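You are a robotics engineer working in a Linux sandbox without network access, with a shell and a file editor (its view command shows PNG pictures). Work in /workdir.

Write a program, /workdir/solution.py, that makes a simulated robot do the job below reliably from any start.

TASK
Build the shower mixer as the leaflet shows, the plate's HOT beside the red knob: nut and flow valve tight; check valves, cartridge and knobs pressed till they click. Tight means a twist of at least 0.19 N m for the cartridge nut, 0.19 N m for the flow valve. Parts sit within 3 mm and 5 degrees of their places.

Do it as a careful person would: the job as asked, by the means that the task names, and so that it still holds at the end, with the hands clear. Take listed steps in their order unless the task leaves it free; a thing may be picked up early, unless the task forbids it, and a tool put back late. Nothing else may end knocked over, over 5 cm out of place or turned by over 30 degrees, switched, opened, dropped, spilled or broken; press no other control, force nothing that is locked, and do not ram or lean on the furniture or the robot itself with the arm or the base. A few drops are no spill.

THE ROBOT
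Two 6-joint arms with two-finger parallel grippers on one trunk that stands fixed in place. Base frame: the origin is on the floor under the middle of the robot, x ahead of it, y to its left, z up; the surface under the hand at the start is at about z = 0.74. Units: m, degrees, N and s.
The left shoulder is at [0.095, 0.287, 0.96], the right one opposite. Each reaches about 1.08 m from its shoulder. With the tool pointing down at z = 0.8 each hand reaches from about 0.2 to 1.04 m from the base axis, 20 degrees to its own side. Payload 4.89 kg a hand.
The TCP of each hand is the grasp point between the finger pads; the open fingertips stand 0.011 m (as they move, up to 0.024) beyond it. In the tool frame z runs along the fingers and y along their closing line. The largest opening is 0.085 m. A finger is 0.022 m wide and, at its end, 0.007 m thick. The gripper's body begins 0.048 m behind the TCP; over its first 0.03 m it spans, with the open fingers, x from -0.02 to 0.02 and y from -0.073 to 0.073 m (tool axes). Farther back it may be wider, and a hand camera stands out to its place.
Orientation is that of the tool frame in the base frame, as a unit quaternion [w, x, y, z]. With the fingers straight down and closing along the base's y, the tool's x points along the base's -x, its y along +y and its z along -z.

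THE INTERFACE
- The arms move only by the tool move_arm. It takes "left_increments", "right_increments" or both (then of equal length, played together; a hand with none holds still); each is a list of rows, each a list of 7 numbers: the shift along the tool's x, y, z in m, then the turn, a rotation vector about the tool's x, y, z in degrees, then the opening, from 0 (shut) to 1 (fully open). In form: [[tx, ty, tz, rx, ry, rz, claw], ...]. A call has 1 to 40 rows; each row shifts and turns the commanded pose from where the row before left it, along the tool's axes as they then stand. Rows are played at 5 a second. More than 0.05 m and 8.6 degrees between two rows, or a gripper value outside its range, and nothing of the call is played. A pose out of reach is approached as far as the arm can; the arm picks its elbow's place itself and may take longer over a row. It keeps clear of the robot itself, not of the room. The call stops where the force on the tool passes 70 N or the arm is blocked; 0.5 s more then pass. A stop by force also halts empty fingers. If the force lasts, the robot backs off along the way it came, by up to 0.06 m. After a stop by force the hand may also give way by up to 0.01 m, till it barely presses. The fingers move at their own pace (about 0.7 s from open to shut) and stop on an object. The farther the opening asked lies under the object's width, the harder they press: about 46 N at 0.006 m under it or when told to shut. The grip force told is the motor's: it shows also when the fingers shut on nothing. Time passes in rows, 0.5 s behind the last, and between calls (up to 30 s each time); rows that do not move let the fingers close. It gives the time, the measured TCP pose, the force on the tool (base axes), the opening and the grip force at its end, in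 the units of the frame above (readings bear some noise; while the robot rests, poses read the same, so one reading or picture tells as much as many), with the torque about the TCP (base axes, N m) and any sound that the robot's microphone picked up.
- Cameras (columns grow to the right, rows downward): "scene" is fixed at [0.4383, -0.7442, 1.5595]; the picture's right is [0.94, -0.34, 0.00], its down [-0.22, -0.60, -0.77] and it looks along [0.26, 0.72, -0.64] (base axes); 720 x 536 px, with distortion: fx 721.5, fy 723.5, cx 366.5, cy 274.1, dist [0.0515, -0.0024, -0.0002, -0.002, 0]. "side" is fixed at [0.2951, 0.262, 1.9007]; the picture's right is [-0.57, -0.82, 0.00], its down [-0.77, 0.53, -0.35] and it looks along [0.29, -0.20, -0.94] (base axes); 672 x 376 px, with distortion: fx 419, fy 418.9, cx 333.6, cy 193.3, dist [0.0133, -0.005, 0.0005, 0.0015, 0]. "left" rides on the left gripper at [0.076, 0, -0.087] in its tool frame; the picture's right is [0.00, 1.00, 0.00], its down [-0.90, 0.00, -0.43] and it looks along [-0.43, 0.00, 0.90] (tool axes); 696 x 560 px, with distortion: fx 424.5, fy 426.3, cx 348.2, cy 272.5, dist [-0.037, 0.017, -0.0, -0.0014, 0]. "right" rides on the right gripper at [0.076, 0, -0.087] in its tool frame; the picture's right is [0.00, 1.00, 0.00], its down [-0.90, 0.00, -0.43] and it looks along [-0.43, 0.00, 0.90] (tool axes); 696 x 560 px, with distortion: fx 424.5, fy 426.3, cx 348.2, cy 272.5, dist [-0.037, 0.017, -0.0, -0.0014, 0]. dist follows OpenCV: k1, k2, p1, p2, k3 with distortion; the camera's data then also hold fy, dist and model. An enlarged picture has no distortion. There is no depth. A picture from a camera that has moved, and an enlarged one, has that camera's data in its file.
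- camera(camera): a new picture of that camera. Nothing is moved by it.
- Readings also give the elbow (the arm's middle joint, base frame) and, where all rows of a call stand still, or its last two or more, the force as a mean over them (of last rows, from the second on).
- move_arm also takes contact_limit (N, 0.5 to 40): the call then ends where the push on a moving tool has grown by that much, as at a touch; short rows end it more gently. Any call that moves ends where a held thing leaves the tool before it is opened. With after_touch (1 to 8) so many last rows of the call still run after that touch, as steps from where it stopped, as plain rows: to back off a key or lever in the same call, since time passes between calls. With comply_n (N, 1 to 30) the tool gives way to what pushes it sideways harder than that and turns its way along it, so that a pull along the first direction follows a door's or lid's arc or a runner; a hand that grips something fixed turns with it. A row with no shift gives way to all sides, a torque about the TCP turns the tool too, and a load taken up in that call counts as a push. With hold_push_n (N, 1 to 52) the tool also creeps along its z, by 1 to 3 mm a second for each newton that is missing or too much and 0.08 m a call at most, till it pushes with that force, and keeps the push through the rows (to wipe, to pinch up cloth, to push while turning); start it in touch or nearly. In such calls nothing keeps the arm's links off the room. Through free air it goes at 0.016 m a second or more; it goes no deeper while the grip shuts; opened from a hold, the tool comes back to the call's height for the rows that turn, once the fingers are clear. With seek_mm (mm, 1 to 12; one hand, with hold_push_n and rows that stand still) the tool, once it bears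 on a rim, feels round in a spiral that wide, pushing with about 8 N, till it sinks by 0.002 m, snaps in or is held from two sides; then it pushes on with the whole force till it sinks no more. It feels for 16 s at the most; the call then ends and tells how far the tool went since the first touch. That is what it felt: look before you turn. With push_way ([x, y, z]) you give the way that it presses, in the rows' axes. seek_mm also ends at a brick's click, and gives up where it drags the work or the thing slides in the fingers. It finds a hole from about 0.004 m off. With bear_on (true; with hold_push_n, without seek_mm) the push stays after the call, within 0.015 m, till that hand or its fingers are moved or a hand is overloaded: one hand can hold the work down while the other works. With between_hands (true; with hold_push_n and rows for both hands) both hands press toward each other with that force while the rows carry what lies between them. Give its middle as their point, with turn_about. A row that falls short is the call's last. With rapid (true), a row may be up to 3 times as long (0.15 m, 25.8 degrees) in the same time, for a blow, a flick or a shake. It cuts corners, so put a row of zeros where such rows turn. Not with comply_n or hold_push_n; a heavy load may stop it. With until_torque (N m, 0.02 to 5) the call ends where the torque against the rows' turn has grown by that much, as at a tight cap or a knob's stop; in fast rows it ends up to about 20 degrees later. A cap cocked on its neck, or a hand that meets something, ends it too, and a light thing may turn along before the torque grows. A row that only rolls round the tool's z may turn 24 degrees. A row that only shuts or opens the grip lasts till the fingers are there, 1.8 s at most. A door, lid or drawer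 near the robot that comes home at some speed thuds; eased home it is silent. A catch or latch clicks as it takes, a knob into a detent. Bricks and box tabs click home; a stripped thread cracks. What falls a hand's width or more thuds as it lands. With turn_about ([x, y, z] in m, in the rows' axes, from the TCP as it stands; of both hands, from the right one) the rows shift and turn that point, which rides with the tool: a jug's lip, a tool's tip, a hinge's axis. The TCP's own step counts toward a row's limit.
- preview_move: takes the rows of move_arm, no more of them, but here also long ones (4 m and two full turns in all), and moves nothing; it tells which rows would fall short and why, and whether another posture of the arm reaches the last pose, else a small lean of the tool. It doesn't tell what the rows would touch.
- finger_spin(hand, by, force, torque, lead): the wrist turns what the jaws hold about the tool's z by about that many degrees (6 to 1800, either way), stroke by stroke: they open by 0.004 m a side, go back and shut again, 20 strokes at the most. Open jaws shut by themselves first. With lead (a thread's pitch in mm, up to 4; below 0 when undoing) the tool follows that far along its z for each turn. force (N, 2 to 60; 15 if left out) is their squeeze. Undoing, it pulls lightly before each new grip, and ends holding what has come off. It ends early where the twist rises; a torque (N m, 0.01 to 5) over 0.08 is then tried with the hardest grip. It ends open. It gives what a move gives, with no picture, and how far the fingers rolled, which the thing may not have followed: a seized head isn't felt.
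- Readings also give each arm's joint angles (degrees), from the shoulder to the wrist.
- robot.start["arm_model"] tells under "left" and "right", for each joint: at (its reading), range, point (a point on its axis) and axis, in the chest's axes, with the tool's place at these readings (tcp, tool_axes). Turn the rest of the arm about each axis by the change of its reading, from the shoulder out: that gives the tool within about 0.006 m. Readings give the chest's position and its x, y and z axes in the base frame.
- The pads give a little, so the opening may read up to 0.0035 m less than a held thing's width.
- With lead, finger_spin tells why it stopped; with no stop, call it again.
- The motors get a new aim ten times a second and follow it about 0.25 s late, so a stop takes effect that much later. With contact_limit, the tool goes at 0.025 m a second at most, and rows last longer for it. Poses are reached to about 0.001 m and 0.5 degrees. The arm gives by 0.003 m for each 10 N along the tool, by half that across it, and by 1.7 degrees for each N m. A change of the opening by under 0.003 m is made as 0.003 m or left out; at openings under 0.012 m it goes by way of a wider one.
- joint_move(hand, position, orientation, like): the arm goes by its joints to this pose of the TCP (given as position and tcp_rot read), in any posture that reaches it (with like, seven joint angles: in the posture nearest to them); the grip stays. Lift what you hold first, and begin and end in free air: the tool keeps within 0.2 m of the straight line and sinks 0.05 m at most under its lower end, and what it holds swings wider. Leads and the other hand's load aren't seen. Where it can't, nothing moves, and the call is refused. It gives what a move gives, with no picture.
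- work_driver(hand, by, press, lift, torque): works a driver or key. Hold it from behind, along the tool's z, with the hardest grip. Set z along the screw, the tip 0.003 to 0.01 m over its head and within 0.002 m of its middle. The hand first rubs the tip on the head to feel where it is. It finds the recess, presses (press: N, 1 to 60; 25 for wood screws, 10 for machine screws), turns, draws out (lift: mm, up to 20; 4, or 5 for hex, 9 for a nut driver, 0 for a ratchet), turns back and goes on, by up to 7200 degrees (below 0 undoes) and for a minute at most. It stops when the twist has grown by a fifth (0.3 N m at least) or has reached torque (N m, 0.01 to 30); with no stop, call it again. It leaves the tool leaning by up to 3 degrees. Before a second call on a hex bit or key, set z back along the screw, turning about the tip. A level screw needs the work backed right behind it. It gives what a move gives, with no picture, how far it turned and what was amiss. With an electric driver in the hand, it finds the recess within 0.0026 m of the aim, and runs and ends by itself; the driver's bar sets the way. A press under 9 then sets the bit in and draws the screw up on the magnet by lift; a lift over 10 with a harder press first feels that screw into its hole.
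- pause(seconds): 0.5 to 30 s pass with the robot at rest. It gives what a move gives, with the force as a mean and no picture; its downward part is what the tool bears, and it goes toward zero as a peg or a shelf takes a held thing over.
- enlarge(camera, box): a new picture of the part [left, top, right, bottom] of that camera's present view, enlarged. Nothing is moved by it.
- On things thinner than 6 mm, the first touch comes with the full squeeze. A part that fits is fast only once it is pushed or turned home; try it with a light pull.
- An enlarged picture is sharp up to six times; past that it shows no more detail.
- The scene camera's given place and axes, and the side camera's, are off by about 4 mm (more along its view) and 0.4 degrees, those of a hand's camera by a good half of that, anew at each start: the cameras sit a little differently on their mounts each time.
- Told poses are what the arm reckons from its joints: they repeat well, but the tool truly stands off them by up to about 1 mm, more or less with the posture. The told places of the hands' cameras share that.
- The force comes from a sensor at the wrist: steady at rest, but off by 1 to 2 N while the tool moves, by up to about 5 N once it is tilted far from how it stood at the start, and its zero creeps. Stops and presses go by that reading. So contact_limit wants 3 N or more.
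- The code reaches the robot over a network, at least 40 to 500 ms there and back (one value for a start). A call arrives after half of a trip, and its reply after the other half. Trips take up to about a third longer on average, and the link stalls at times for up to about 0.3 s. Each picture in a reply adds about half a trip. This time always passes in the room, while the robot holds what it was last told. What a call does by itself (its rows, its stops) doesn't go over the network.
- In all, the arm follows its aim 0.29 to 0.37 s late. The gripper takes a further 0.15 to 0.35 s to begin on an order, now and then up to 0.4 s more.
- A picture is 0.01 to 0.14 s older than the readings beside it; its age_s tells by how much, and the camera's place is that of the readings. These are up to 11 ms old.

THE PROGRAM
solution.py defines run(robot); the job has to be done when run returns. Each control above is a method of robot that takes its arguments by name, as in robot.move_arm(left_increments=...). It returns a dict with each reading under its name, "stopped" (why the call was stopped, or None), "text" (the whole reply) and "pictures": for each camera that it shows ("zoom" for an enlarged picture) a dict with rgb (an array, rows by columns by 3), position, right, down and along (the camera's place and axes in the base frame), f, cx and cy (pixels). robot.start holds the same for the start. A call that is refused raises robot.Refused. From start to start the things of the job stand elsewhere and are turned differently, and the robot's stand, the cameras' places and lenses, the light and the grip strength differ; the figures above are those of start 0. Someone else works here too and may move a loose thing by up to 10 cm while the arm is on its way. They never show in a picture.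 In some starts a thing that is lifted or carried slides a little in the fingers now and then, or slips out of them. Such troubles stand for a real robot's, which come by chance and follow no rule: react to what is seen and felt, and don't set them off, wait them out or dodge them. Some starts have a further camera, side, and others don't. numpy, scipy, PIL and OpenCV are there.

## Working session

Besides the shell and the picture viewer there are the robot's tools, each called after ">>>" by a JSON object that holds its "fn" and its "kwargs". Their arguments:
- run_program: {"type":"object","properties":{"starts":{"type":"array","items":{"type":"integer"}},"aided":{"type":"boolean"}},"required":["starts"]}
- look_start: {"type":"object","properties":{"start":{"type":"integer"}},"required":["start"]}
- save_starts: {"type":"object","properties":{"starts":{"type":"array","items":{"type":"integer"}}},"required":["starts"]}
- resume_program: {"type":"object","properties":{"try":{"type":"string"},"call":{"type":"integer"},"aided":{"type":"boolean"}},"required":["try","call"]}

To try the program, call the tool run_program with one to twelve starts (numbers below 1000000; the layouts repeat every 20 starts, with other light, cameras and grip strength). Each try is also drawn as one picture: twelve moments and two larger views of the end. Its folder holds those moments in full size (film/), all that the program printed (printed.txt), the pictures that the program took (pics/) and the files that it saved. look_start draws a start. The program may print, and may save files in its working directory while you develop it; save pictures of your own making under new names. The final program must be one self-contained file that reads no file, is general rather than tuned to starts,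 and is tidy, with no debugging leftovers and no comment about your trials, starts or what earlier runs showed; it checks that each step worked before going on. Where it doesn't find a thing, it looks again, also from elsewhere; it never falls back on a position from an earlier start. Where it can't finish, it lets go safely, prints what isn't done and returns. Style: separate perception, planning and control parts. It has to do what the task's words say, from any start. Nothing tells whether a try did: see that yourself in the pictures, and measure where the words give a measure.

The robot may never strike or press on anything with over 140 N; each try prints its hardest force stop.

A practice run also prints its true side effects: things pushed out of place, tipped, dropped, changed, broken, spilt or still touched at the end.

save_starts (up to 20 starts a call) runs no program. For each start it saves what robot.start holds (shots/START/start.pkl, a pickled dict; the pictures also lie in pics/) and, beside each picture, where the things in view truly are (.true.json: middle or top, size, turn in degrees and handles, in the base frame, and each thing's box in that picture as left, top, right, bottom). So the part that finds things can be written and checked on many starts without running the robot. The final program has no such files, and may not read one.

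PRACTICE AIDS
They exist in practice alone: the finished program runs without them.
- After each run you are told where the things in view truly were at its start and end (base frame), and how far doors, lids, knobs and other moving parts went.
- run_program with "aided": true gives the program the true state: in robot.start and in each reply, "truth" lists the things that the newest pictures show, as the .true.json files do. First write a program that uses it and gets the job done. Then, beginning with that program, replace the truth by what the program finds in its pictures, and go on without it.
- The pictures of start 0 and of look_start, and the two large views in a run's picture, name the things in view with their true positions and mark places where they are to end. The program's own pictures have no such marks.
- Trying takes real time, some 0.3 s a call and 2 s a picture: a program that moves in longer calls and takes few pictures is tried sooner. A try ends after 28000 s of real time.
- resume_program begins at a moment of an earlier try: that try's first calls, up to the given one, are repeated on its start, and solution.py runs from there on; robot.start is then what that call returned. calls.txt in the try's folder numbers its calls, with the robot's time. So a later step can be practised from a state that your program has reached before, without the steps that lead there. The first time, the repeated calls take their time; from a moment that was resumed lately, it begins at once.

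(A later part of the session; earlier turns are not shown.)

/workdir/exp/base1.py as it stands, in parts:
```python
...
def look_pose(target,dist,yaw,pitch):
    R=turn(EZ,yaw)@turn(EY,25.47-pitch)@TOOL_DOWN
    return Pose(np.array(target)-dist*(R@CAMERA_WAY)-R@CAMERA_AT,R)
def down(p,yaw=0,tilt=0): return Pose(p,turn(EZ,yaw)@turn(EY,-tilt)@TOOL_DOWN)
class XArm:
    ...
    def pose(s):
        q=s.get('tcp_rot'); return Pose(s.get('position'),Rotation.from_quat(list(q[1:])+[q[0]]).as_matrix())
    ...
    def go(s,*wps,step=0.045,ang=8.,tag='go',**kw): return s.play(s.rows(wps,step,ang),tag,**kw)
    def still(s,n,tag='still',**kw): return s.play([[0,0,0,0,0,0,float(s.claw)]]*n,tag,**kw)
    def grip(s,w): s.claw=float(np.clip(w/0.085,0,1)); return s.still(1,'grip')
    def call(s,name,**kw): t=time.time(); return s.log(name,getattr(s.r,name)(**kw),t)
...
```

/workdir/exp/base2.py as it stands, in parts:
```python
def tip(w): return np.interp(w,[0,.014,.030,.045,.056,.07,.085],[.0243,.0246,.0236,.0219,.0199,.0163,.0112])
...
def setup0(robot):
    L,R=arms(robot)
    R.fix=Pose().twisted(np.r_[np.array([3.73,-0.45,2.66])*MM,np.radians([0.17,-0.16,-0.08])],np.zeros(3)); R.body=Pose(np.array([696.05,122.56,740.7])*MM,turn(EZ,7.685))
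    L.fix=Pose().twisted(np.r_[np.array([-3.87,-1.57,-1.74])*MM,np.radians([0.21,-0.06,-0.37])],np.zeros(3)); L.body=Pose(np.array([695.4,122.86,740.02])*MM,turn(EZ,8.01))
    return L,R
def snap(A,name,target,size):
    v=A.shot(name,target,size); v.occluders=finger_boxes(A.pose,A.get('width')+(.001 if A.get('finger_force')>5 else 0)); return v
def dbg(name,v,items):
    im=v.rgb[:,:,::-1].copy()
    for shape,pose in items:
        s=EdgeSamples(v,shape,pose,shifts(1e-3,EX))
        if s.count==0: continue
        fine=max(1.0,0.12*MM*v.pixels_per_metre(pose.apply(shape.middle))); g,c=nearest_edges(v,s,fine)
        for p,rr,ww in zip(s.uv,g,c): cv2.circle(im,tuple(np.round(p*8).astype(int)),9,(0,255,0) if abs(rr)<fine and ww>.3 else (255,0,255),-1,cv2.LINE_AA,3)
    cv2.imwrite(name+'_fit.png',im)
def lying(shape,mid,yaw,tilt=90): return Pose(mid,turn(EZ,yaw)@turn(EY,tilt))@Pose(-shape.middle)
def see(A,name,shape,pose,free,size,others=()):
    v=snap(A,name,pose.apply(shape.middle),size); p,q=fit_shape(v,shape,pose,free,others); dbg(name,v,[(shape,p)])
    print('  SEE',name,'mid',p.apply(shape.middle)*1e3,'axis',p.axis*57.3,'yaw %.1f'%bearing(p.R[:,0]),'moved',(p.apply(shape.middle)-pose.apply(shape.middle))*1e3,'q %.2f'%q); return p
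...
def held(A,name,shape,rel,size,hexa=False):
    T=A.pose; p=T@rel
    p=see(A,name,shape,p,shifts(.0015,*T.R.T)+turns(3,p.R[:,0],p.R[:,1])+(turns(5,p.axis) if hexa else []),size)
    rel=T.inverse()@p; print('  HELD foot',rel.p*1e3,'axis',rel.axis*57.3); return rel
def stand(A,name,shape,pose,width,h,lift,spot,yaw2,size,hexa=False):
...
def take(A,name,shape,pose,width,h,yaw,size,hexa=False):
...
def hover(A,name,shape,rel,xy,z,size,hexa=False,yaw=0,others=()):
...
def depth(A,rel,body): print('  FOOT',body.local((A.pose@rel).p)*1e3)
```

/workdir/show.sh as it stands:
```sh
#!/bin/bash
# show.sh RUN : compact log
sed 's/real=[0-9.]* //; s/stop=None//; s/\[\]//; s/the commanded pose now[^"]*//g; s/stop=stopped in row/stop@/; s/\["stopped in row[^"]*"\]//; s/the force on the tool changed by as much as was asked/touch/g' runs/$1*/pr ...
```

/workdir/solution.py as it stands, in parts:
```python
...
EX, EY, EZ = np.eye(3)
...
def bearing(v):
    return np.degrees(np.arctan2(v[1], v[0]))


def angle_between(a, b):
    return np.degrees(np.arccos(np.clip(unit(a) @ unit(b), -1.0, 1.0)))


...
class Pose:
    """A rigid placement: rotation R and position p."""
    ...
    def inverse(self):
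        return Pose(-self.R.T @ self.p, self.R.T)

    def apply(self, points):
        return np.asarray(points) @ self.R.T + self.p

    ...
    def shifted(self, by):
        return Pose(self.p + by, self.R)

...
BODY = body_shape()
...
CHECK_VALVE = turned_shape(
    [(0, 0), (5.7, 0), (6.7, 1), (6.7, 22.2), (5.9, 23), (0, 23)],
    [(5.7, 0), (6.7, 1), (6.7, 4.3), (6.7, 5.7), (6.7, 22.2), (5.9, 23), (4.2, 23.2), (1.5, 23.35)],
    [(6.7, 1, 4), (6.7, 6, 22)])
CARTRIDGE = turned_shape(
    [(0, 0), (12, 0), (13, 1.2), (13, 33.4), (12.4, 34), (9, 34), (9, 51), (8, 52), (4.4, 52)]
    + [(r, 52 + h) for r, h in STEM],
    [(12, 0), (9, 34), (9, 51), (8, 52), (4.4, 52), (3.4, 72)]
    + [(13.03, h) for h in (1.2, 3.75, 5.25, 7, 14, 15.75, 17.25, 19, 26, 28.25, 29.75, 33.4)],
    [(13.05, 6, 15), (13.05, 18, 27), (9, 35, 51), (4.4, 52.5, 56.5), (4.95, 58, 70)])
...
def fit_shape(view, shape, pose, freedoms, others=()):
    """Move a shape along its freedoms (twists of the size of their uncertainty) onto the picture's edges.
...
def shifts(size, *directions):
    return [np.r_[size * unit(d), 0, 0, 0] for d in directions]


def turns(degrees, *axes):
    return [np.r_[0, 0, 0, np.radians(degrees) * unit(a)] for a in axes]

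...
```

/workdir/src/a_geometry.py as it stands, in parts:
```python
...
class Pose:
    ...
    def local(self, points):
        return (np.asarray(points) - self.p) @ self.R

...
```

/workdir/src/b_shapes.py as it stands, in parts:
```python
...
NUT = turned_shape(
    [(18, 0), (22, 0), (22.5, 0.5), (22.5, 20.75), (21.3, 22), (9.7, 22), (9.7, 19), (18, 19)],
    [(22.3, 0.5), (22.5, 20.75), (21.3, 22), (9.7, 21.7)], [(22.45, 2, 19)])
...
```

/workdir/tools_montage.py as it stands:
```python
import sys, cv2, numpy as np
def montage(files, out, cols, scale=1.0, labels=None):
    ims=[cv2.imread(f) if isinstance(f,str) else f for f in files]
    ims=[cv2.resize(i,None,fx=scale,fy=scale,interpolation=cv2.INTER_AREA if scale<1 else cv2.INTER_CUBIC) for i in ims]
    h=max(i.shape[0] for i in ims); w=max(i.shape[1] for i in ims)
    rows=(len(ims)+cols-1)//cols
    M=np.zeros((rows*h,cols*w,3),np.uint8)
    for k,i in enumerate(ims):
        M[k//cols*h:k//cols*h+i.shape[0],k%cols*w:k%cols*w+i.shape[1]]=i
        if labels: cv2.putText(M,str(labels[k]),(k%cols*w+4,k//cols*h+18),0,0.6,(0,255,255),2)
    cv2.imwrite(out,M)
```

View /workdir/start0/pics/000_side.png

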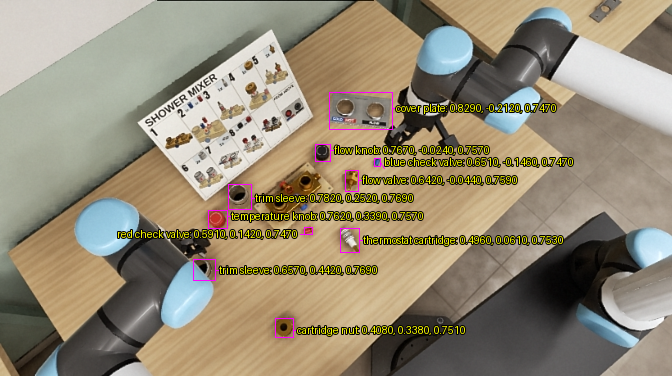

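```bash
cd /workdir && cat > exp/base3.py <<'EOF'
def press(A,rel,body,forces,n=6):
    for f in forces:
        r=A.still(n,hold_push_n=f,tag=f'push{f}'); depth(A,rel,body)
        if 'heard' in r['text']: return True
def which_way(A,name,shape,mid,yaw,size,tilt=90):
    A.go(Pose([*A.pose.p[:2],.93],A.pose.R),look_pose(mid,.2,0,15)); A.still(1)
    v=snap(A,name,np.array(mid),size*1.3); best=[]
    for y in (yaw,yaw+180):
        p,q=fit_shape(v,shape,lying(shape,mid,y,tilt),shifts(.003,EX,EY)+turns(6,EZ)); print('  way',y,bearing(p.axis),q); best.append((q,p))
    p=max(best,key=lambda t:t[0])[1]; dbg(name,v,[(shape,p)]); return p
def relocate(A,name,shape,pose,width,h,spot,yaw2,size):
    yaw=(bearing(pose.axis)+90)%180-90; flip=bearing(pose.axis)-yaw
    c=pose.apply([0,0,h]); G=down([c[0],c[1],.742+tip(width)],yaw); A.claw=(width+.016)/.085
    A.go(G.shifted(.09*EZ)); A.go(G.shifted(.02*EZ)); A.go(G,step=.004,contact_limit=4); A.grip(0); A.still(2)
    rel=A.pose.inverse()@pose
    A.go(G.shifted(.06*EZ)); rel=held(A,name+'_r1',shape,rel,size)
    T=down([*spot,G.p[2]],yaw2-flip)
    A.go(T.shifted(.06*EZ),T.shifted(.006*EZ)); A.go(T.shifted(-.002*EZ),step=.0015,contact_limit=3,tag='laydown')
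    P=A.pose@rel; A.grip(width+.016); A.go(A.pose.shifted(.075*EZ)); A.still(1)
    P=lying(shape,[*P.apply(shape.middle)[:2],pose.apply(shape.middle)[2]],bearing(P.axis),angle_between(pose.axis,EZ))
    P=see(A,name+'_r2',shape,P,shifts(.003,EX,EY)+turns(5,EZ),size); A.call('pause',seconds=3)
    return see(A,name+'_r3',shape,P,shifts(.003,EX,EY)+turns(5,EZ),size)
EOF
cat > exp/e5.py <<'EOF'
def run(robot):
    L,R=setup0(robot)
    p=which_way(R,'red_way',CHECK_VALVE,[.591,.142,.7467],73,.04)
    p=relocate(R,'red',CHECK_VALVE,p,.0134,.0115,[.55,-.2],-90,.04)
    p=stand(R,'red',CHECK_VALVE,p,.0134,.0158,.0009,[.55,-.2],-40,.04)
    rel=take(R,'red',CHECK_VALVE,p,.0134,.012,8,.04)
    rel,body=hover(R,'red',CHECK_VALVE,rel,(17,0),50,.04)
    R.go(R.pose.shifted(-.014*EZ),step=.001,contact_limit=4,tag='insert'); depth(R,rel,body)
    press(R,rel,body,(8,12,16,20,25,30))
    R.grip(.024); R.go(R.pose.shifted(.08*EZ))
    p=which_way(R,'cart_way',CARTRIDGE,[.496,.061,.753],178,.09)
    p=relocate(R,'cart',CARTRIDGE,p,.026,.022,[.55,-.2],-90,.09)
    p=stand(R,'cart',CARTRIDGE,p,.026,.022,.002,[.55,-.2],-40,.09)
    rel=take(R,'cart',CARTRIDGE,p,.018,.036,8,.08)
    rel,body=hover(R,'cart',CARTRIDGE,rel,(0,48),70,.08)
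    R.go(R.pose.shifted(-.034*EZ),step=.0015,contact_limit=4,tag='insert'); depth(R,rel,body)
    press(R,rel,body,(8,12,16,20,25,30,35,40))
    held(R,'cart_h5',CARTRIDGE,rel,.06)
    R.grip(.034); R.go(R.pose.shifted(.08*EZ)); R.still(1)
    see(R,'cart_done',CARTRIDGE,body@Pose([0,.048,.04]),shifts(.003,EZ),.08,[(BODY,body)])
EOF
cat > mk.sh <<'EOF'
#!/bin/bash
cat src/a_*.py src/b_*.py src/c_*.py exp/base1.py exp/base2.py exp/base3.py exp/$1.py > solution.py; python3 -m py_compile solution.py
EOF
chmod +x mk.sh; ./mk.sh e5
```

```text
(no output)
```

>>> {"fn": "resume_program", "kwargs": {"try": "005_start0", "call": 45}}

```text
start 0: the program ran to its end; ended at 276 s after 123 calls; force stops 0; side effects: none; picture: runs/006_start0/film.png
truly, at the start (base frame, m): trim sleeve middle [0.782, 0.252, 0.769], turned -114.0 degrees; trim sleeve middle [0.657, 0.442, 0.769], turned -180.0 degrees; cover plate middle [0.829, -0.212, 0.747], turned -132.0 degrees; red check valve middle [0.591, 0.142, 0.747], turned -107.0 degrees; blue check valve middle [0.651, -0.146, 0.747], turned -56.0 degrees; thermostat cartridge middle [0.496, 0.061, 0.753], turned 178.0 degrees; cartridge nut middle [0.408, 0.338, 0.751], turned 2.0 degrees; flow valve middle [0.642, -0.044, 0.759], turned -140.0 degrees; temperature knob middle [0.762, 0.339, 0.757], turned 78.0 degrees; flow knob middle [0.767, -0.024, 0.757], turned 172.0 degrees
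truly, at the end (base frame, m): trim sleeve middle [0.782, 0.252, 0.769], turned -114.0 degrees; trim sleeve middle [0.657, 0.442, 0.769], turned -180.0 degrees; cover plate middle [0.829, -0.212, 0.747], turned -132.0 degrees; red check valve middle [0.712, 0.125, 0.792], turned 151.0 degrees; blue check valve middle [0.678, 0.12, 0.792], turned -128.0 degrees; thermostat cartridge middle [0.69, 0.17, 0.816], turned 129.0 degrees; cartridge nut middle [0.408, 0.338, 0.751], turned 2.0 degrees; flow valve middle [0.642, -0.044, 0.759], turned -140.0 degrees; temperature knob middle [0.762, 0.339, 0.757], turned 78.0 degrees; flow knob middle [0.767, -0.024, 0.757], turned 172.0 degrees; leaflet middle [0.96, 0.146, 0.873], turned -82.0 degrees
2, -0.1, -0.2] T=[0.01, 0.02, 0.0] w=17.7 g=45.4 stop=None []
exact right t=249.9 real=1.7 p=[691.  169.9 872. ] F=[0.2, -0.4, -0.1] T=[0.05, 0.02, 0.0] w=17.7 g=45.3 stop=None []
  foot in body [ 0.61 47.79 72.02]
insert right t=253.0 real=4.0 p=[690.5 170.2 858.9] F=[0.0, 0.0, 1.2] T=[0.02, 0.1, 0.01] w=17.7 g=45.8 stop=stopped in row 12 (right hand): the force on the tool changed by as much as was asked; the commanded pose now lies on the row's line, as far along as the tool got ["stopped in row 12 (right hand): the force on the tool changed by as much as was asked; the commanded pose now lies on the row's line, as far along as the tool got"]
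  FOOT [ 0.04 48.16 58.92]
push8 right t=255.1 real=2.8 p=[690.8 170.1 858.4] F=[-2.9, -0.4, 7.3] T=[0.04, 0.24, 0.0] w=17.7 g=45.5 stop=None []
  FOOT [ 0.1  48.16 58.42]
push12 right t=257.2 real=3.1 p=[690.9 169.9 857.6] F=[-3.2, 1.0, 11.1] T=[0.02, 0.25, 0.01] w=17.7 g=46.3 stop=None []
  FOOT [ 0.3  48.17 57.62]
push16 right t=259.3 real=3.0 p=[690.9 169.8 851.2] F=[-4.8, -1.4, 13.8] T=[-0.06, 0.28, 0.02] w=17.7 g=45.8 stop=None []
  FOOT [ 0.27 47.84 51.22]
push20 right t=261.3 real=3.2 p=[691.3 170.  850.4] F=[-2.3, 0.0, 19.3] T=[-0.07, 0.24, 0.01] w=17.7 g=46.1 stop=None []
  FOOT [ 0.94 48.09 50.42]
push25 right t=263.4 real=3.0 p=[691.3 170.1 849.9] F=[-3.6, -1.3, 24.5] T=[-0.04, 0.26, 0.01] w=17.7 g=45.9 stop=None []
  FOOT [ 0.95 48.19 49.92]
push30 right t=265.7 real=3.7 p=[691.3 170.1 849.6] F=[-4.7, -1.6, 29.4] T=[-0.14, 0.24, 0.01] w=17.7 g=45.8 stop=None []
  FOOT [ 1.19 48.17 49.62]
push35 right t=267.9 real=3.2 p=[691.6 170.5 848.8] F=[-6.2, -2.6, 33.4] T=[-0.19, 0.2, -0.01] w=17.7 g=45.8 stop=None []
  FOOT [ 1.66 48.52 48.81]
push40 right t=270.0 real=3.5 p=[691.5 170.3 839.3] F=[-7.1, -3.9, 37.5] T=[-0.16, 0.16, -0.01] w=17.7 g=45.9 stop=None ['heard: snap']
  FOOT [ 1.65 48.33 39.31]
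  SEE cart_h5 mid [690.33 170.43 817.37] axis [ 1.5   0.5  57.28] yaw -40.6 moved [-0.51 -0.11  1.39] q 0.46
  HELD foot [ 3.16  0.17 57.87] axis [ -2.58   0.22 -57.24]
grip right t=273.1 real=3.9 p=[691.5 170.2 839.3] F=[0.4, 0.2, 1.4] T=[-0.03, 0.05, 0.01] w=34.3 g=0.0 stop=None []
go right t=274.4 real=1.2 p=[692.3 169.7 898.1] F=[0.6, 0.0, -0.5] T=[-0.02, 0.09, -0.01] w=34.3 g=0.0 stop=None []
still right t=275.4 real=1.1 p=[692.5 169.4 898. ] F=[0.6, 0.2, 0.0] T=[-0.03, 0.08, 0.0] w=34.3 g=0.0 stop=None []
  SEE cart_done mid [689.7  170.04 819.4 ] axis [ 0.   0.  57.3] yaw 7.6 moved [0.   0.   2.73] q 0.44
```

```bash
cd /workdir && ./show.sh 006 230 | grep -v '^exact\|^still' | head -120
```

```text
go right t=77.5 p=[598.  142.6 839.6] F=[0.3, 0.3, 2.4] T=[-0.03, -0.03, 0.02] w=24.5 g=0.0  
  way 73 73.0360920233813 0.7820277229989955
  way 253 -106.87639689419997 0.3651002703332227
go right t=81.9 p=[592.6 142.  857.3] F=[0.1, 0.6, 0.3] T=[-0.1, 0.02, 0.0] w=29.2 g=0.0  
go right t=83.2 p=[592.3 141.2 786.4] F=[-1.1, 0.3, 1.0] T=[-0.04, -0.17, 0.01] w=29.2 g=0.1  
go right t=85.1 p=[592.4 142.3 766. ] F=[0.2, 0.1, 1.3] T=[-0.02, 0.03, 0.01] w=29.2 g=0.1  
grip right t=86.8 p=[592.5 142.2 766.1] F=[-0.1, 0.4, 1.5] T=[-0.06, -0.03, 0.0] w=13.9 g=45.9  
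go right t=89.3 p=[591.7 141.1 826.4] F=[0.4, 0.6, 0.3] T=[-0.09, 0.05, 0.0] w=13.9 g=31.7  
  SEE red_r1 mid [591.73 140.97 807.9 ] axis [16.63 54.83  0.27] yaw 46.2 moved [0.18 0.17 0.9 ] q 0.66
  HELD foot [11.66 -0.15 18.52] axis [-57.3    0.13  -0.13]
go right t=95.3 p=[ 550.4 -199.7  772.7] F=[0.0, 0.0, 0.5] T=[0.0, 0.0, 0.0] w=13.9 g=45.6  
laydown right t=97.5 p=[ 549.9 -200.5  766.1] F=[-0.2, 0.5, 1.7] T=[-0.08, -0.05, 0.0] w=13.9 g=46.2 stop@ 6 (right hand): touch; "stopped in row 6 (right hand): touch; "]
grip right t=99.0 p=[ 549.9 -200.5  766.1] F=[-0.1, 0.4, 1.1] T=[-0.07, -0.01, 0.0] w=29.2 g=0.0  
go right t=100.3 p=[ 550.3 -199.8  841.2] F=[-0.3, -0.1, 0.4] T=[-0.01, -0.04, 0.0] w=29.2 g=0.1  
  SEE red_r2 mid [ 548.85 -199.95  746.7 ] axis [  0.27 -57.3    0.  ] yaw -89.7 moved [-1.01  0.36  0.  ] q 0.80
pause right t=105.6 p=[ 550.3 -199.6  841. ] F=[-0.3, 0.2, 0.1] T=[-0.04, -0.04, 0.0] w=29.2 g=0.0  
  SEE red_r3 mid [ 548.88 -199.99  746.7 ] axis [  0.25 -57.3    0.  ] yaw -89.7 moved [ 0.03 -0.04  0.  ] q 0.77
go right t=110.3 p=[ 548.9 -269.8  810.1] F=[-0.4, 3.1, -0.4] T=[-0.21, -0.03, -0.03] w=26.5 g=0.1  
  SEE red_lie mid [ 548.49 -199.7   746.7 ] axis [  0.37 -57.3    0.  ] yaw -89.6 moved [-0.39  0.29  0.  ] q 0.81
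go right t=115.4 p=[ 548.9 -216.1  765.7] F=[-0.3, 2.2, -0.7] T=[-0.07, -0.03, -0.01] w=26.5 g=0.1  
grip right t=117.1 p=[ 549.  -215.7  764.6] F=[-0.8, 1.8, -1.0] T=[-0.01, -0.07, -0.07] w=13.9 g=45.8  
go right t=119.5 p=[ 548.3 -215.6  795.9] F=[-0.2, 2.8, -1.8] T=[-0.01, -0.03, -0.02] w=13.9 g=45.8  
  SEE red_h1 mid [ 548.23 -199.89  778.75] axis [  0.62 -57.29  -0.53] yaw 114.5 moved [ 0.65 -0.42  0.63] q 0.76
  HELD foot [ 4.37  0.12 31.81] axis [-37.14   0.09 -43.63]
go right t=123.9 p=[ 550.  -200.4  859.8] F=[-0.9, 1.8, -1.2] T=[-0.25, -0.17, -0.07] w=13.9 g=45.6  
  SEE red_h2 mid [ 563.74 -211.59  843.85] axis [ 0.18 -0.09 57.3 ] yaw -40.0 moved [ 0.42 -0.26 -0.33] q 0.72
  HELD foot [ 4.2   0.2  32.38] axis [-37.13   0.05 -43.65]
go right t=125.7 p=[ 536.3 -188.8  775.2] F=[-0.3, 2.0, -0.7] T=[-0.24, -0.08, -0.1] w=13.6 g=46.3  
setdown right t=128.0 p=[ 536.2 -188.2  767.8] F=[-0.2, 2.1, 0.0] T=[-0.24, -0.08, -0.09] w=13.6 g=45.8 stop@ 8 (right hand): touch; "stopped in row 8 (right hand): touch; "]
  foot [ 550.05 -199.5   740.48]
grip right t=129.5 p=[ 536.1 -188.3  767.8] F=[-0.4, 2.2, -0.6] T=[-0.27, -0.07, -0.12] w=27.5 g=0.1  
go right t=130.8 p=[ 506.2 -163.7  823.9] F=[-0.9, 1.8, -1.4] T=[-0.27, -0.2, -0.08] w=27.5 g=0.1  
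go right t=133.9 p=[ 550.3 -199.3  851.4] F=[0.1, 0.1, 0.4] T=[-0.01, 0.01, 0.02] w=30.3 g=0.0  
  SEE red_st mid [ 550.26 -199.24  751.5 ] axis [-0.   0.  57.3] yaw -40.0 moved [0.21 0.27 0.  ] q 0.77
go right t=139.1 p=[ 549.9 -199.1  796.5] F=[0.0, 0.0, 1.0] T=[0.0, 0.02, 0.02] w=30.3 g=0.1  
go right t=141.0 p=[ 550.8 -199.5  776.4] F=[-0.7, 0.0, 1.1] T=[0.0, -0.1, 0.02] w=30.3 g=0.0  
grip right t=142.7 p=[ 550.7 -199.5  776.4] F=[-0.8, 0.2, 0.9] T=[-0.03, -0.1, 0.02] w=13.9 g=45.8  
  expect foot [ 0.42  0.4  36.4 ]
go right t=145.0 p=[ 549.6 -199.1  806.6] F=[0.1, 0.0, 0.4] T=[0.01, 0.03, 0.0] w=13.9 g=46.1  
  SEE red_h3 mid [ 548.93 -198.94  782.03] axis [ 0.04  0.05 57.3 ] yaw -39.4 moved [-0.07 -0.1   0.33] q 0.75
  HELD foot [ 0.5   0.31 36.07] axis [  0.19  -0.06 -57.3 ]
go right t=148.9 p=[714.1 124.4 835.4] F=[0.3, -0.1, 0.8] T=[0.02, 0.05, 0.0] w=13.9 g=46.3  
  SEE red_h4 mid [713.18 124.82 810.76] axis [ 0.13 -0.08 57.3 ] yaw -39.9 moved [-0.25  0.06 -0.17] q 0.74
  HELD foot [ 0.75  0.38 36.24] axis [  0.1    0.04 -57.3 ]
  SEE red_body mid [695.95 122.55 785.5 ] axis [ 0.   0.  57.3] yaw 7.7 moved [-0.1  -0.01 -0.2 ] q 0.80
  foot in body [15.98 -0.56 52.97]
insert right t=158.0 p=[713.4 124.2 824.3] F=[0.1, 0.6, -0.4] T=[-0.06, -0.04, 0.02] w=13.9 g=46.3 stop@ 9 (right hand): touch; "stopped in row 9 (right hand): touch; "]
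  FOOT [16.62 -0.24 47.57]
push8 right t=160.1 p=[713.9 124.9 818. ] F=[-0.4, -0.8, 8.5] T=[0.0, 0.12, 0.01] w=13.9 g=45.4  
  FOOT [17.28  0.38 41.27]
push12 right t=162.2 p=[714.  124.7 817.9] F=[-0.4, 0.1, 11.5] T=[0.01, 0.13, 0.02] w=13.9 g=45.5  
  FOOT [17.43  0.23 41.17]
push16 right t=164.2 p=[714.  124.7 817.9] F=[-1.3, -0.3, 15.7] T=[0.02, 0.16, 0.01] w=13.9 g=45.8  
  FOOT [17.43  0.23 41.17]
push20 right t=166.3 p=[713.6 124.4 816.7] F=[-3.9, -3.6, 19.8] T=[-0.05, 0.18, -0.01] w=13.6 g=46.1  ['heard: snap']
  FOOT [17.13 -0.23 39.96]
grip right t=168.2 p=[713.6 124.4 816.7] F=[0.3, -0.9, 1.3] T=[0.12, 0.04, 0.0] w=24.5 g=0.0  
go right t=169.5 p=[713.5 123.6 886.4] F=[0.2, 0.3, 0.2] T=[-0.05, 0.04, 0.0] w=24.5 g=0.0  
go right t=171.8 p=[502.8  60.8 847.5] F=[-0.2, 0.6, 1.3] T=[-0.09, -0.06, 0.02] w=24.5 g=0.0  
  way 178 178.21309687677135 0.8478478391273139
  way 358 -1.4886504658167492 0.17105582457542423
go right t=175.4 p=[510.9  60.9 856. ] F=[-0.2, 0.0, 0.6] T=[0.0, -0.04, 0.01] w=42.5 g=0.1  
go right t=176.7 p=[511.7  60.9 785.1] F=[0.3, 0.3, 0.9] T=[-0.05, 0.05, 0.02] w=42.5 g=0.1  
go right t=178.6 p=[511.3  61.2 765.8] F=[-0.2, -0.2, 0.6] T=[0.04, -0.03, 0.02] w=42.5 g=0.0  
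grip right t=180.9 p=[511.3  61.2 766. ] F=[-0.2, 0.3, 1.3] T=[0.01, -0.04, 0.02] w=25.5 g=45.4  
go right t=183.5 p=[510.7  59.8 825.4] F=[0.0, 0.1, -0.5] T=[-0.02, -0.01, 0.01] w=25.5 g=45.7  
  SEE cart_r1 mid [496.35  60.49 812.83] axis [-57.28   1.65  -0.11] yaw -0.7 moved [-0.32  0.75  0.43] q 0.79
  HELD foot [-21.66   0.27  12.46] axis [57.3   0.04  0.22]
go right t=187.7 p=[ 549.8 -199.9  772.1] F=[-0.3, -0.1, 0.5] T=[0.01, -0.04, 0.01] w=25.5 g=46.1  
laydown right t=189.8 p=[ 549.7 -199.8  766. ] F=[0.4, 0.0, 1.3] T=[0.0, 0.04, 0.02] w=25.5 g=46.1 stop@ 6 (right hand): touch; "stopped in row 6 (right hand): touch; "]
grip right t=191.3 p=[ 549.6 -199.8  766. ] F=[0.4, 0.4, 1.2] T=[-0.06, 0.06, 0.02] w=42.2 g=0.3  
go right t=192.6 p=[ 548.8 -199.6  841.1] F=[0.4, 0.8, 0.0] T=[-0.11, 0.08, -0.01] w=42.5 g=0.1  
  SEE cart_r2 mid [ 552.21 -213.8   753.  ] axis [ -0.19 -57.3    0.  ] yaw -90.2 moved [2.84 0.37 0.  ] q 0.77
pause right t=197.9 p=[ 548.8 -199.5  841. ] F=[0.3, 0.7, -0.1] T=[-0.1, 0.05, -0.01] w=42.5 g=0.1  
  SEE cart_r3 mid [ 552.22 -213.82  753.  ] axis [ -0.19 -57.3    0.  ] yaw -90.2 moved [ 0.01 -0.02  0.  ] q 0.77
go right t=204.9 p=[ 552.6 -265.1  810.5] F=[-0.2, 2.6, -0.1] T=[-0.17, -0.02, -0.02] w=39.1 g=0.0  
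  SEE cart_lie mid [ 552.16 -214.3   753.  ] axis [ -0.12 -57.3    0.  ] yaw -90.1 moved [-0.06 -0.49  0.  ] q 0.82
go right t=209.6 p=[ 552.3 -210.6  766.1] F=[-0.4, 2.4, -0.9] T=[-0.07, -0.05, -0.03] w=39.1 g=0.1  
grip right t=211.3 p=[ 552.3 -210.6  766.2] F=[0.2, 2.4, -1.0] T=[-0.06, -0.02, 0.01] w=25.5 g=46.3  
go right t=213.7 p=[ 551.9 -212.6  795.3] F=[-0.5, 3.1, -2.2] T=[-0.05, -0.04, -0.06] w=25.5 g=45.8  
  SEE cart_h1 mid [ 552.06 -216.49  782.65] axis [ -0.36 -57.3    0.22] yaw -79.7 moved [ 0.29 -0.19  0.56] q 0.74
  HELD foot [10.82  0.27 32.83] axis [-36.62  -0.21 -44.07]
go right t=218.2 p=[ 550.9 -199.7  860.6] F=[-0.1, 1.5, -0.8] T=[-0.17, -0.01, -0.11] w=25.5 g=46.3  
  SEE cart_h2 mid [ 560.85 -207.94  864.47] axis [-0.13 -0.12 57.3 ] yaw -40.1 moved [ 0.17 -0.2   0.05] q 0.74
  HELD foot [10.56  0.19 32.98] axis [-36.57  -0.15 -44.12]
go right t=220.0 p=[ 539.8 -192.3  779.2] F=[-0.2, 1.8, -1.5] T=[-0.24, -0.07, -0.1] w=25.5 g=45.1  
setdown right t=222.3 p=[ 540.5 -191.9  772.6] F=[0.1, 1.9, 0.0] T=[-0.23, -0.06, -0.08] w=25.5 g=46.5 stop@ 7 (right hand): touch; "stopped in row 7 (right hand): touch; "]
  foot [ 550.49 -200.19  740.49]
grip right t=223.8 p=[ 540.4 -191.9  772.6] F=[-0.4, 1.8, -0.8] T=[-0.23, -0.09, -0.08] w=40.5 g=0.1  
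go right t=225.1 p=[ 510.6 -167.4  828.6] F=[0.0, 1.8, -1.3] T=[-0.26, -0.07, -0.12] w=40.5 g=0.1  
go right t=228.2 p=[ 550.7 -200.2  875.1] F=[-0.2, 0.2, 0.1] T=[-0.05, -0.04, 0.01] w=34.3 g=0.1  
  SEE cart_st mid [ 550.88 -199.52  776.  ] axis [ 0.  -0.  57.3] yaw -40.1 moved [0.39 0.67 0.  ] q 0.85
go right t=233.4 p=[ 550.7 -200.6  820.7] F=[0.2, 0.2, 1.0] T=[-0.03, 0.03, 0.01] w=34.3 g=0.1  
go right t=235.5 p=[ 551.4 -198.7  800.9] F=[-0.3, -0.2, 0.7] T=[0.02, -0.04, 0.01] w=34.3 g=0.0  
grip right t=237.2 p=[ 551.2 -198.9  799.9] F=[0.2, -0.1, 1.0] T=[0.01, 0.04, 0.01] w=17.7 g=45.9  
  expect foot [ 0.76 -0.42 59.9 ]
go right t=239.6 p=[ 551.1 -199.5  830.6] F=[-0.8, -0.4, -0.4] T=[0.05, -0.11, -0.01] w=17.7 g=45.9  
  SEE cart_h3 mid [ 549.91 -199.52  807.36] axis [ 0.67  0.11 57.3 ] yaw -40.4 moved [-0.58  0.62  0.65] q 0.86
  HELD foot [ 1.25  0.23 59.25] axis [ -0.33  -0.07 -57.3 ]
go right t=243.4 p=[689.7 170.3 878.5] F=[0.3, -0.1, 0.6] T=[0.01, 0.04, 0.01] w=17.7 g=45.8  
  SEE cart_h4 mid [689.81 170.13 854.6 ] axis [-0.16  0.2  57.3 ] yaw -40.5 moved [-0.02  0.17 -0.05] q 0.86
  HELD foot [ 1.24  0.38 59.3 ] axis [ -0.31  -0.04 -57.3 ]
  SEE cart_body mid [696.09 122.46 785.68] axis [ 0.   0.  57.3] yaw 7.6 moved [ 0.04 -0.1  -0.02] q 0.80
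  foot in body [ 0.61 47.79 72.02]
insert right t=253.0 p=[690.5 170.2 858.9] F=[0.0, 0.0, 1.2] T=[0.02, 0.1, 0.01] w=17.7 g=45.8 stop@ 12 (right hand): touch; "stopped in row 12 (right hand): touch; "]
  FOOT [ 0.04 48.16 58.92]
push8 right t=255.1 p=[690.8 170.1 858.4] F=[-2.9, -0.4, 7.3] T=[0.04, 0.24, 0.0] w=17.7 g=45.5  
  FOOT [ 0.1  48.16 58.42]
push12 right t=257.2 p=[690.9 169.9 857.6] F=[-3.2, 1.0, 11.1] T=[0.02, 0.25, 0.01] w=17.7 g=46.3  
  FOOT [ 0.3  48.17 57.62]
push16 right t=259.3 p=[690.9 169.8 851.2] F=[-4.8, -1.4, 13.8] T=[-0.06, 0.28, 0.02] w=17.7 g=45.8  
  FOOT [ 0.27 47.84 51.22]
push20 right t=261.3 p=[691.3 170.  850.4] F=[-2.3, 0.0, 19.3] T=[-0.07, 0.24, 0.01] w=17.7 g=46.1  
  FOOT [ 0.94 48.09 50.42]
push25 right t=263.4 p=[691.3 170.1 849.9] F=[-3.6, -1.3, 24.5] T=[-0.04, 0.26, 0.01] w=17.7 g=45.9  
  FOOT [ 0.95 48.19 49.92]
push30 right t=265.7 p=[691.3 170.1 849.6] F=[-4.7, -1.6, 29.4] T=[-0.14, 0.24, 0.01] w=17.7 g=45.8  
  FOOT [ 1.19 48.17 49.62]
push35 right t=267.9 p=[691.6 170.5 848.8] F=[-6.2, -2.6, 33.4] T=[-0.19, 0.2, -0.01] w=17.7 g=45.8  
  FOOT [ 1.66 48.52 48.81]
```

```bash
cd /workdir && python3 -c "
from tools_montage import montage
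import glob,os
fs=['runs/006_start0/'+n+'_fit.png' for n in 'red_way red_r1 red_r3 red_h4 cart_way cart_r1 cart_lie cart_h2 cart_st cart_h4 cart_h5 cart_done'.split()]
montage(fs,'tmp/m.png',4,0.6,[os.path.basename(f) for f in fs])"
```

```text
(no output)
```

View /workdir/tmp/m.png

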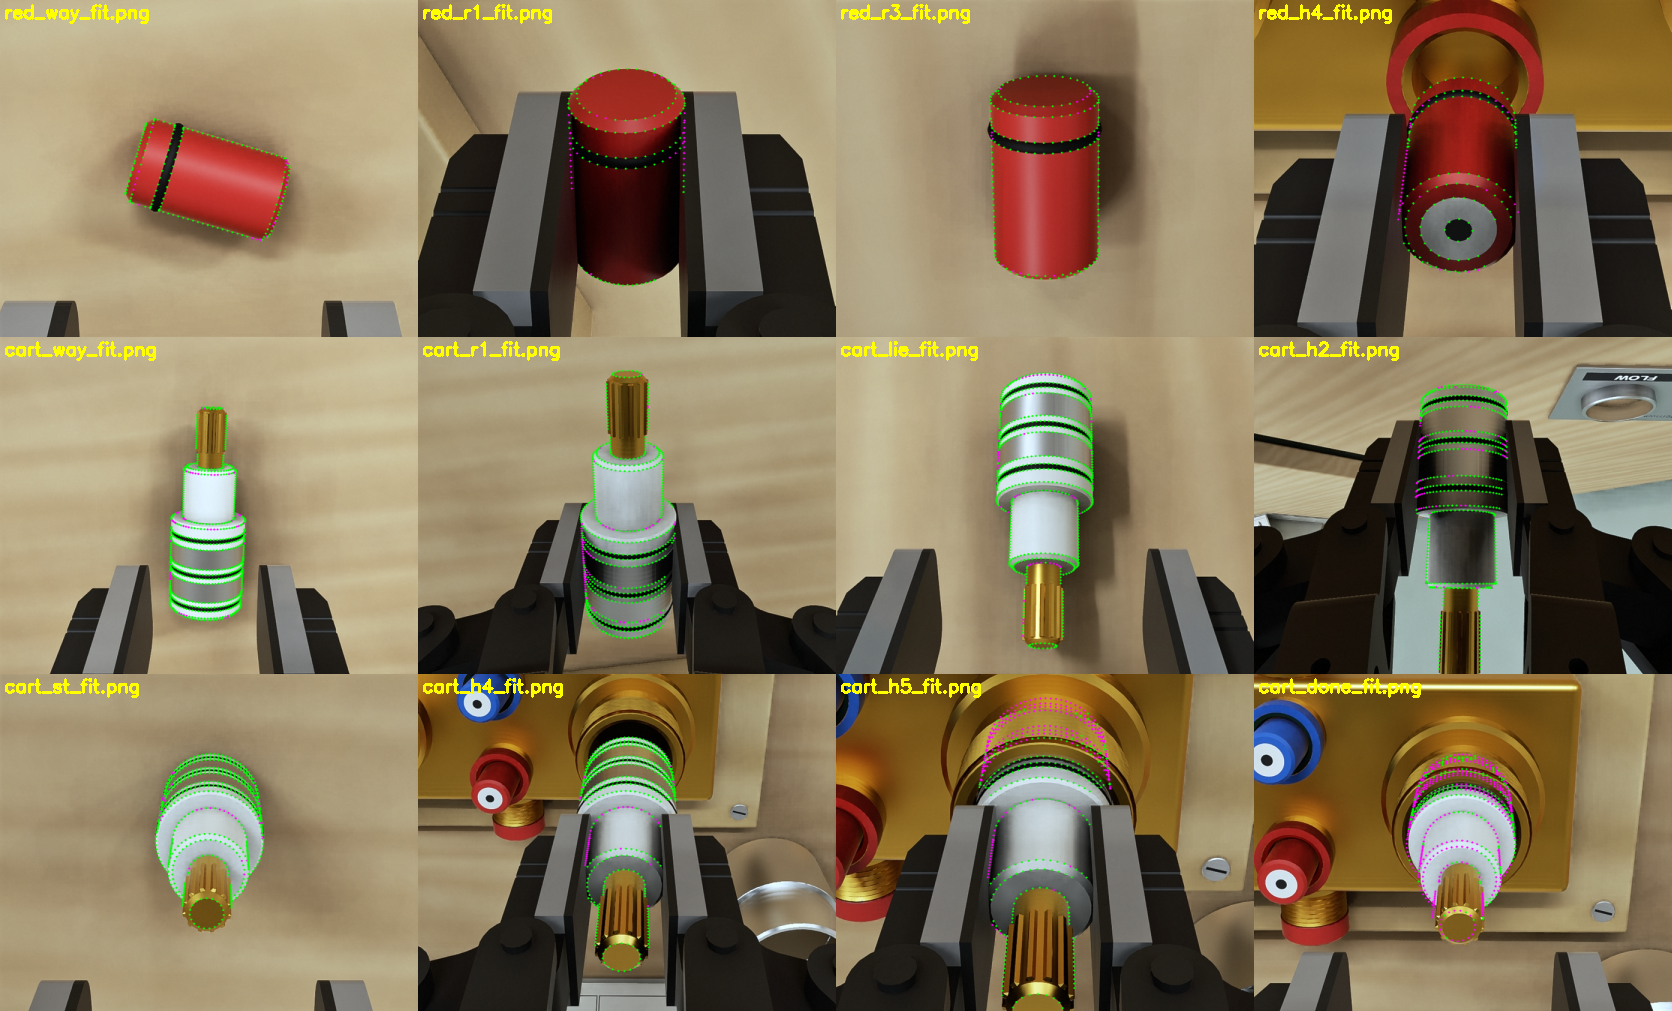

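```bash
cd /workdir && tail -3 runs/006_start0/calls.txt; cat > exp/e6.py <<'EOF'
def run(robot):
    L,R=setup0(robot)
    R.go(R.pose.shifted(.05*EZ),down([0.45,-0.5,1.05]))
    L.go(down([.408,.338,.95]))
    p=Pose([.408,.338,.74])
    rel=take(L,'nut',NUT,p,.045,.004,8,.07)
    cart=L.body@Pose([0,.048,.04])
    rel,body=hover(L,'nut',NUT,rel,(0,48),112,.08,others=[(CARTRIDGE,cart)])
    L.go(L.pose.shifted(-.06*EZ),step=.002,contact_limit=4,tag='insert'); depth(L,rel,body)
    press(L,rel,body,(6,))
    for k in range(8):
        r=L.call('finger_spin',hand='left',by=360,force=20,torque=.3,lead=1.5); depth(L,rel,body)
        if k==0: print(r['text'])
        v=snap(L,f'nut_s{k}',body.apply([0,.048,.07]),.08)
        p,q=fit_shape(v,NUT,L.pose@rel,shifts(.002,EZ)+shifts(.0005,EX,EY),[(CARTRIDGE,cart)]); dbg(f'nut_s{k}',v,[(NUT,p)]); print('  NUT',body.local(p.p)*1e3,q)
        if 'twist' in r['text'] or 'tight' in r['text']: print(r['text']); break
EOF
./mk.sh e6
```

```text
166 274.4 s move_arm
167 275.4 s move_arm
168 275.7 s enlarge
```

>>> {"fn": "resume_program", "kwargs": {"try": "006_start0", "call": 123}}

```text
start 0: the program ran to its end; ended at 342 s after 28 calls; force stops 0; side effects: none; picture: runs/007_start0/film.png
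truly, at the start (base frame, m): trim sleeve middle [0.782, 0.252, 0.769], turned -114.0 degrees; trim sleeve middle [0.657, 0.442, 0.769], turned -180.0 degrees; cover plate middle [0.829, -0.212, 0.747], turned -132.0 degrees; red check valve middle [0.591, 0.142, 0.747], turned -107.0 degrees; blue check valve middle [0.651, -0.146, 0.747], turned -56.0 degrees; thermostat cartridge middle [0.496, 0.061, 0.753], turned 178.0 degrees; cartridge nut middle [0.408, 0.338, 0.751], turned 2.0 degrees; flow valve middle [0.642, -0.044, 0.759], turned -140.0 degrees; temperature knob middle [0.762, 0.339, 0.757], turned 78.0 degrees; flow knob middle [0.767, -0.024, 0.757], turned 172.0 degrees
truly, at the end (base frame, m): trim sleeve middle [0.782, 0.252, 0.769], turned -114.0 degrees; trim sleeve middle [0.657, 0.442, 0.769], turned -180.0 degrees; cover plate middle [0.829, -0.212, 0.747], turned -132.0 degrees; red check valve middle [0.712, 0.125, 0.792], turned 153.0 degrees; blue check valve middle [0.678, 0.12, 0.792], turned -128.0 degrees; thermostat cartridge middle [0.551, -0.213, 0.753], turned 0.0 degrees; cartridge nut middle [0.689, 0.17, 0.807], turned 5.0 degrees; flow valve middle [0.642, -0.044, 0.759], turned -140.0 degrees; temperature knob middle [0.762, 0.339, 0.757], turned 78.0 degrees; flow knob middle [0.767, -0.024, 0.757], turned 172.0 degrees; leaflet middle [0.96, 0.146, 0.873], turned -82.0 degrees
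spin left t=275.6 real=41.2 p=[688.8 170.4 825.7] F=[0.0, -0.1, -0.5] T=[0.02, 0.01, -0.01] w=66.6 g=0.1 stop=None ['fingers rolled: 360.0', 'strokes: 4']
  FOOT [ 0.88 47.65 59.18]
time: 275.6
left_position: [0.6888, 0.1704, 0.8257]
left_tcp_rot: [0.0, -0.074, 0.997, -0.01]
left_wrist_force: [0.0, -0.1, -0.5]
left_mean force: [0.04, -0.14, -0.16]
left_torque: [0.02, 0.01, -0.01]
left_width: 0.0666
left_finger_force: 0.1
left_joint angles: [9.8, 35.8, 0.0, 91.4, 127.5, 88.8, 18.3]
left_elbow: [0.3041, 0.3708, 1.3048]
right_position: [0.4503, -0.5003, 1.0498]
right_tcp_rot: [-0.003, 0.0, 1.0, -0.001]
right_wrist_force: [0.3, 0.4, 0.6]
right_mean force: [-0.01, 0.36, 0.45]
right_torque: [-0.06, 0.05, 0.01]
right_width: 0.0391
right_finger_force: 0.2
right_joint angles: [-31.1, -14.6, 0.0, 116.3, 101.4, 90.3, -31.2]
right_elbow: [-0.028, -0.358, 1.371]
chest position: [-0.0001, -0.0001, 0.9601]
chest axes: [[1.0, 0.0, 0.0], [0.0, 1.0, 0.0], [0.0, 0.0, 1.0]]
fingers rolled: 360.0
strokes: 4
  NUT [ 0.01 47.58 59.16] 0.6808098180633857
finger_spin left t=309.7 real=42.2 p=[688.7 170.4 824.4] F=[0.2, -0.1, 0.9] T=[0.02, 0.03, 0.0] w=66.3 g=0.0 stop=None ['fingers rolled: 360.0', 'strokes: 4']
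  FOOT [ 0.67 47.67 57.88]
  NUT [-0.01 47.53 57.54] 0.6493912934084537
finger_spin left t=341.9 real=43.2 p=[688.9 170.2 823.9] F=[0.4, 0.3, 0.1] T=[-0.03, 0.06, 0.01] w=66.0 g=0.0 stop=the twist at the wrist rose to the torque asked for ['fingers rolled: 294.0', 'strokes: 4', 'stopped: the twist at the wrist rose to the torque asked for']
  FOOT [-1.11 46.36 57.41]
  NUT [-0.8  47.33 55.95] 0.6147579645015177
time: 341.9
left_position: [0.6889, 0.1702, 0.8239]
left_tcp_rot: [0.007, 0.781, 0.624, -0.009]
left_wrist_force: [0.4, 0.3, 0.1]
left_mean force: [0.17, 0.25, 0.12]
left_torque: [-0.03, 0.06, 0.01]
left_width: 0.066
left_finger_force: 0.0
left_joint angles: [9.8, 36.1, 0.0, 91.1, 127.2, 88.7, -93.1]
left_elbow: [0.306, 0.371, 1.3029]
right_position: [0.4502, -0.5004, 1.0498]
right_tcp_rot: [-0.003, 0.0, 1.0, -0.001]
right_wrist_force: [-0.1, 0.5, 0.6]
right_mean force: [-0.27, 0.29, 0.74]
right_torque: [-0.08, -0.02, 0.01]
right_width: 0.0391
right_finger_force: 0.0
right_joint angles: [-31.1, -14.6, 0.0, 116.3, 101.4, 90.3, -31.2]
right_elbow: [-0.028, -0.358, 1.371]
chest position: [-0.0001, -0.0001, 0.9601]
chest axes: [[1.0, 0.0, 0.0], [0.0, 1.0, 0.0], [0.0, 0.0, 1.0]]
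fingers rolled: 294.0
strokes: 4
stopped: the twist at the wrist rose to the torque asked for
```

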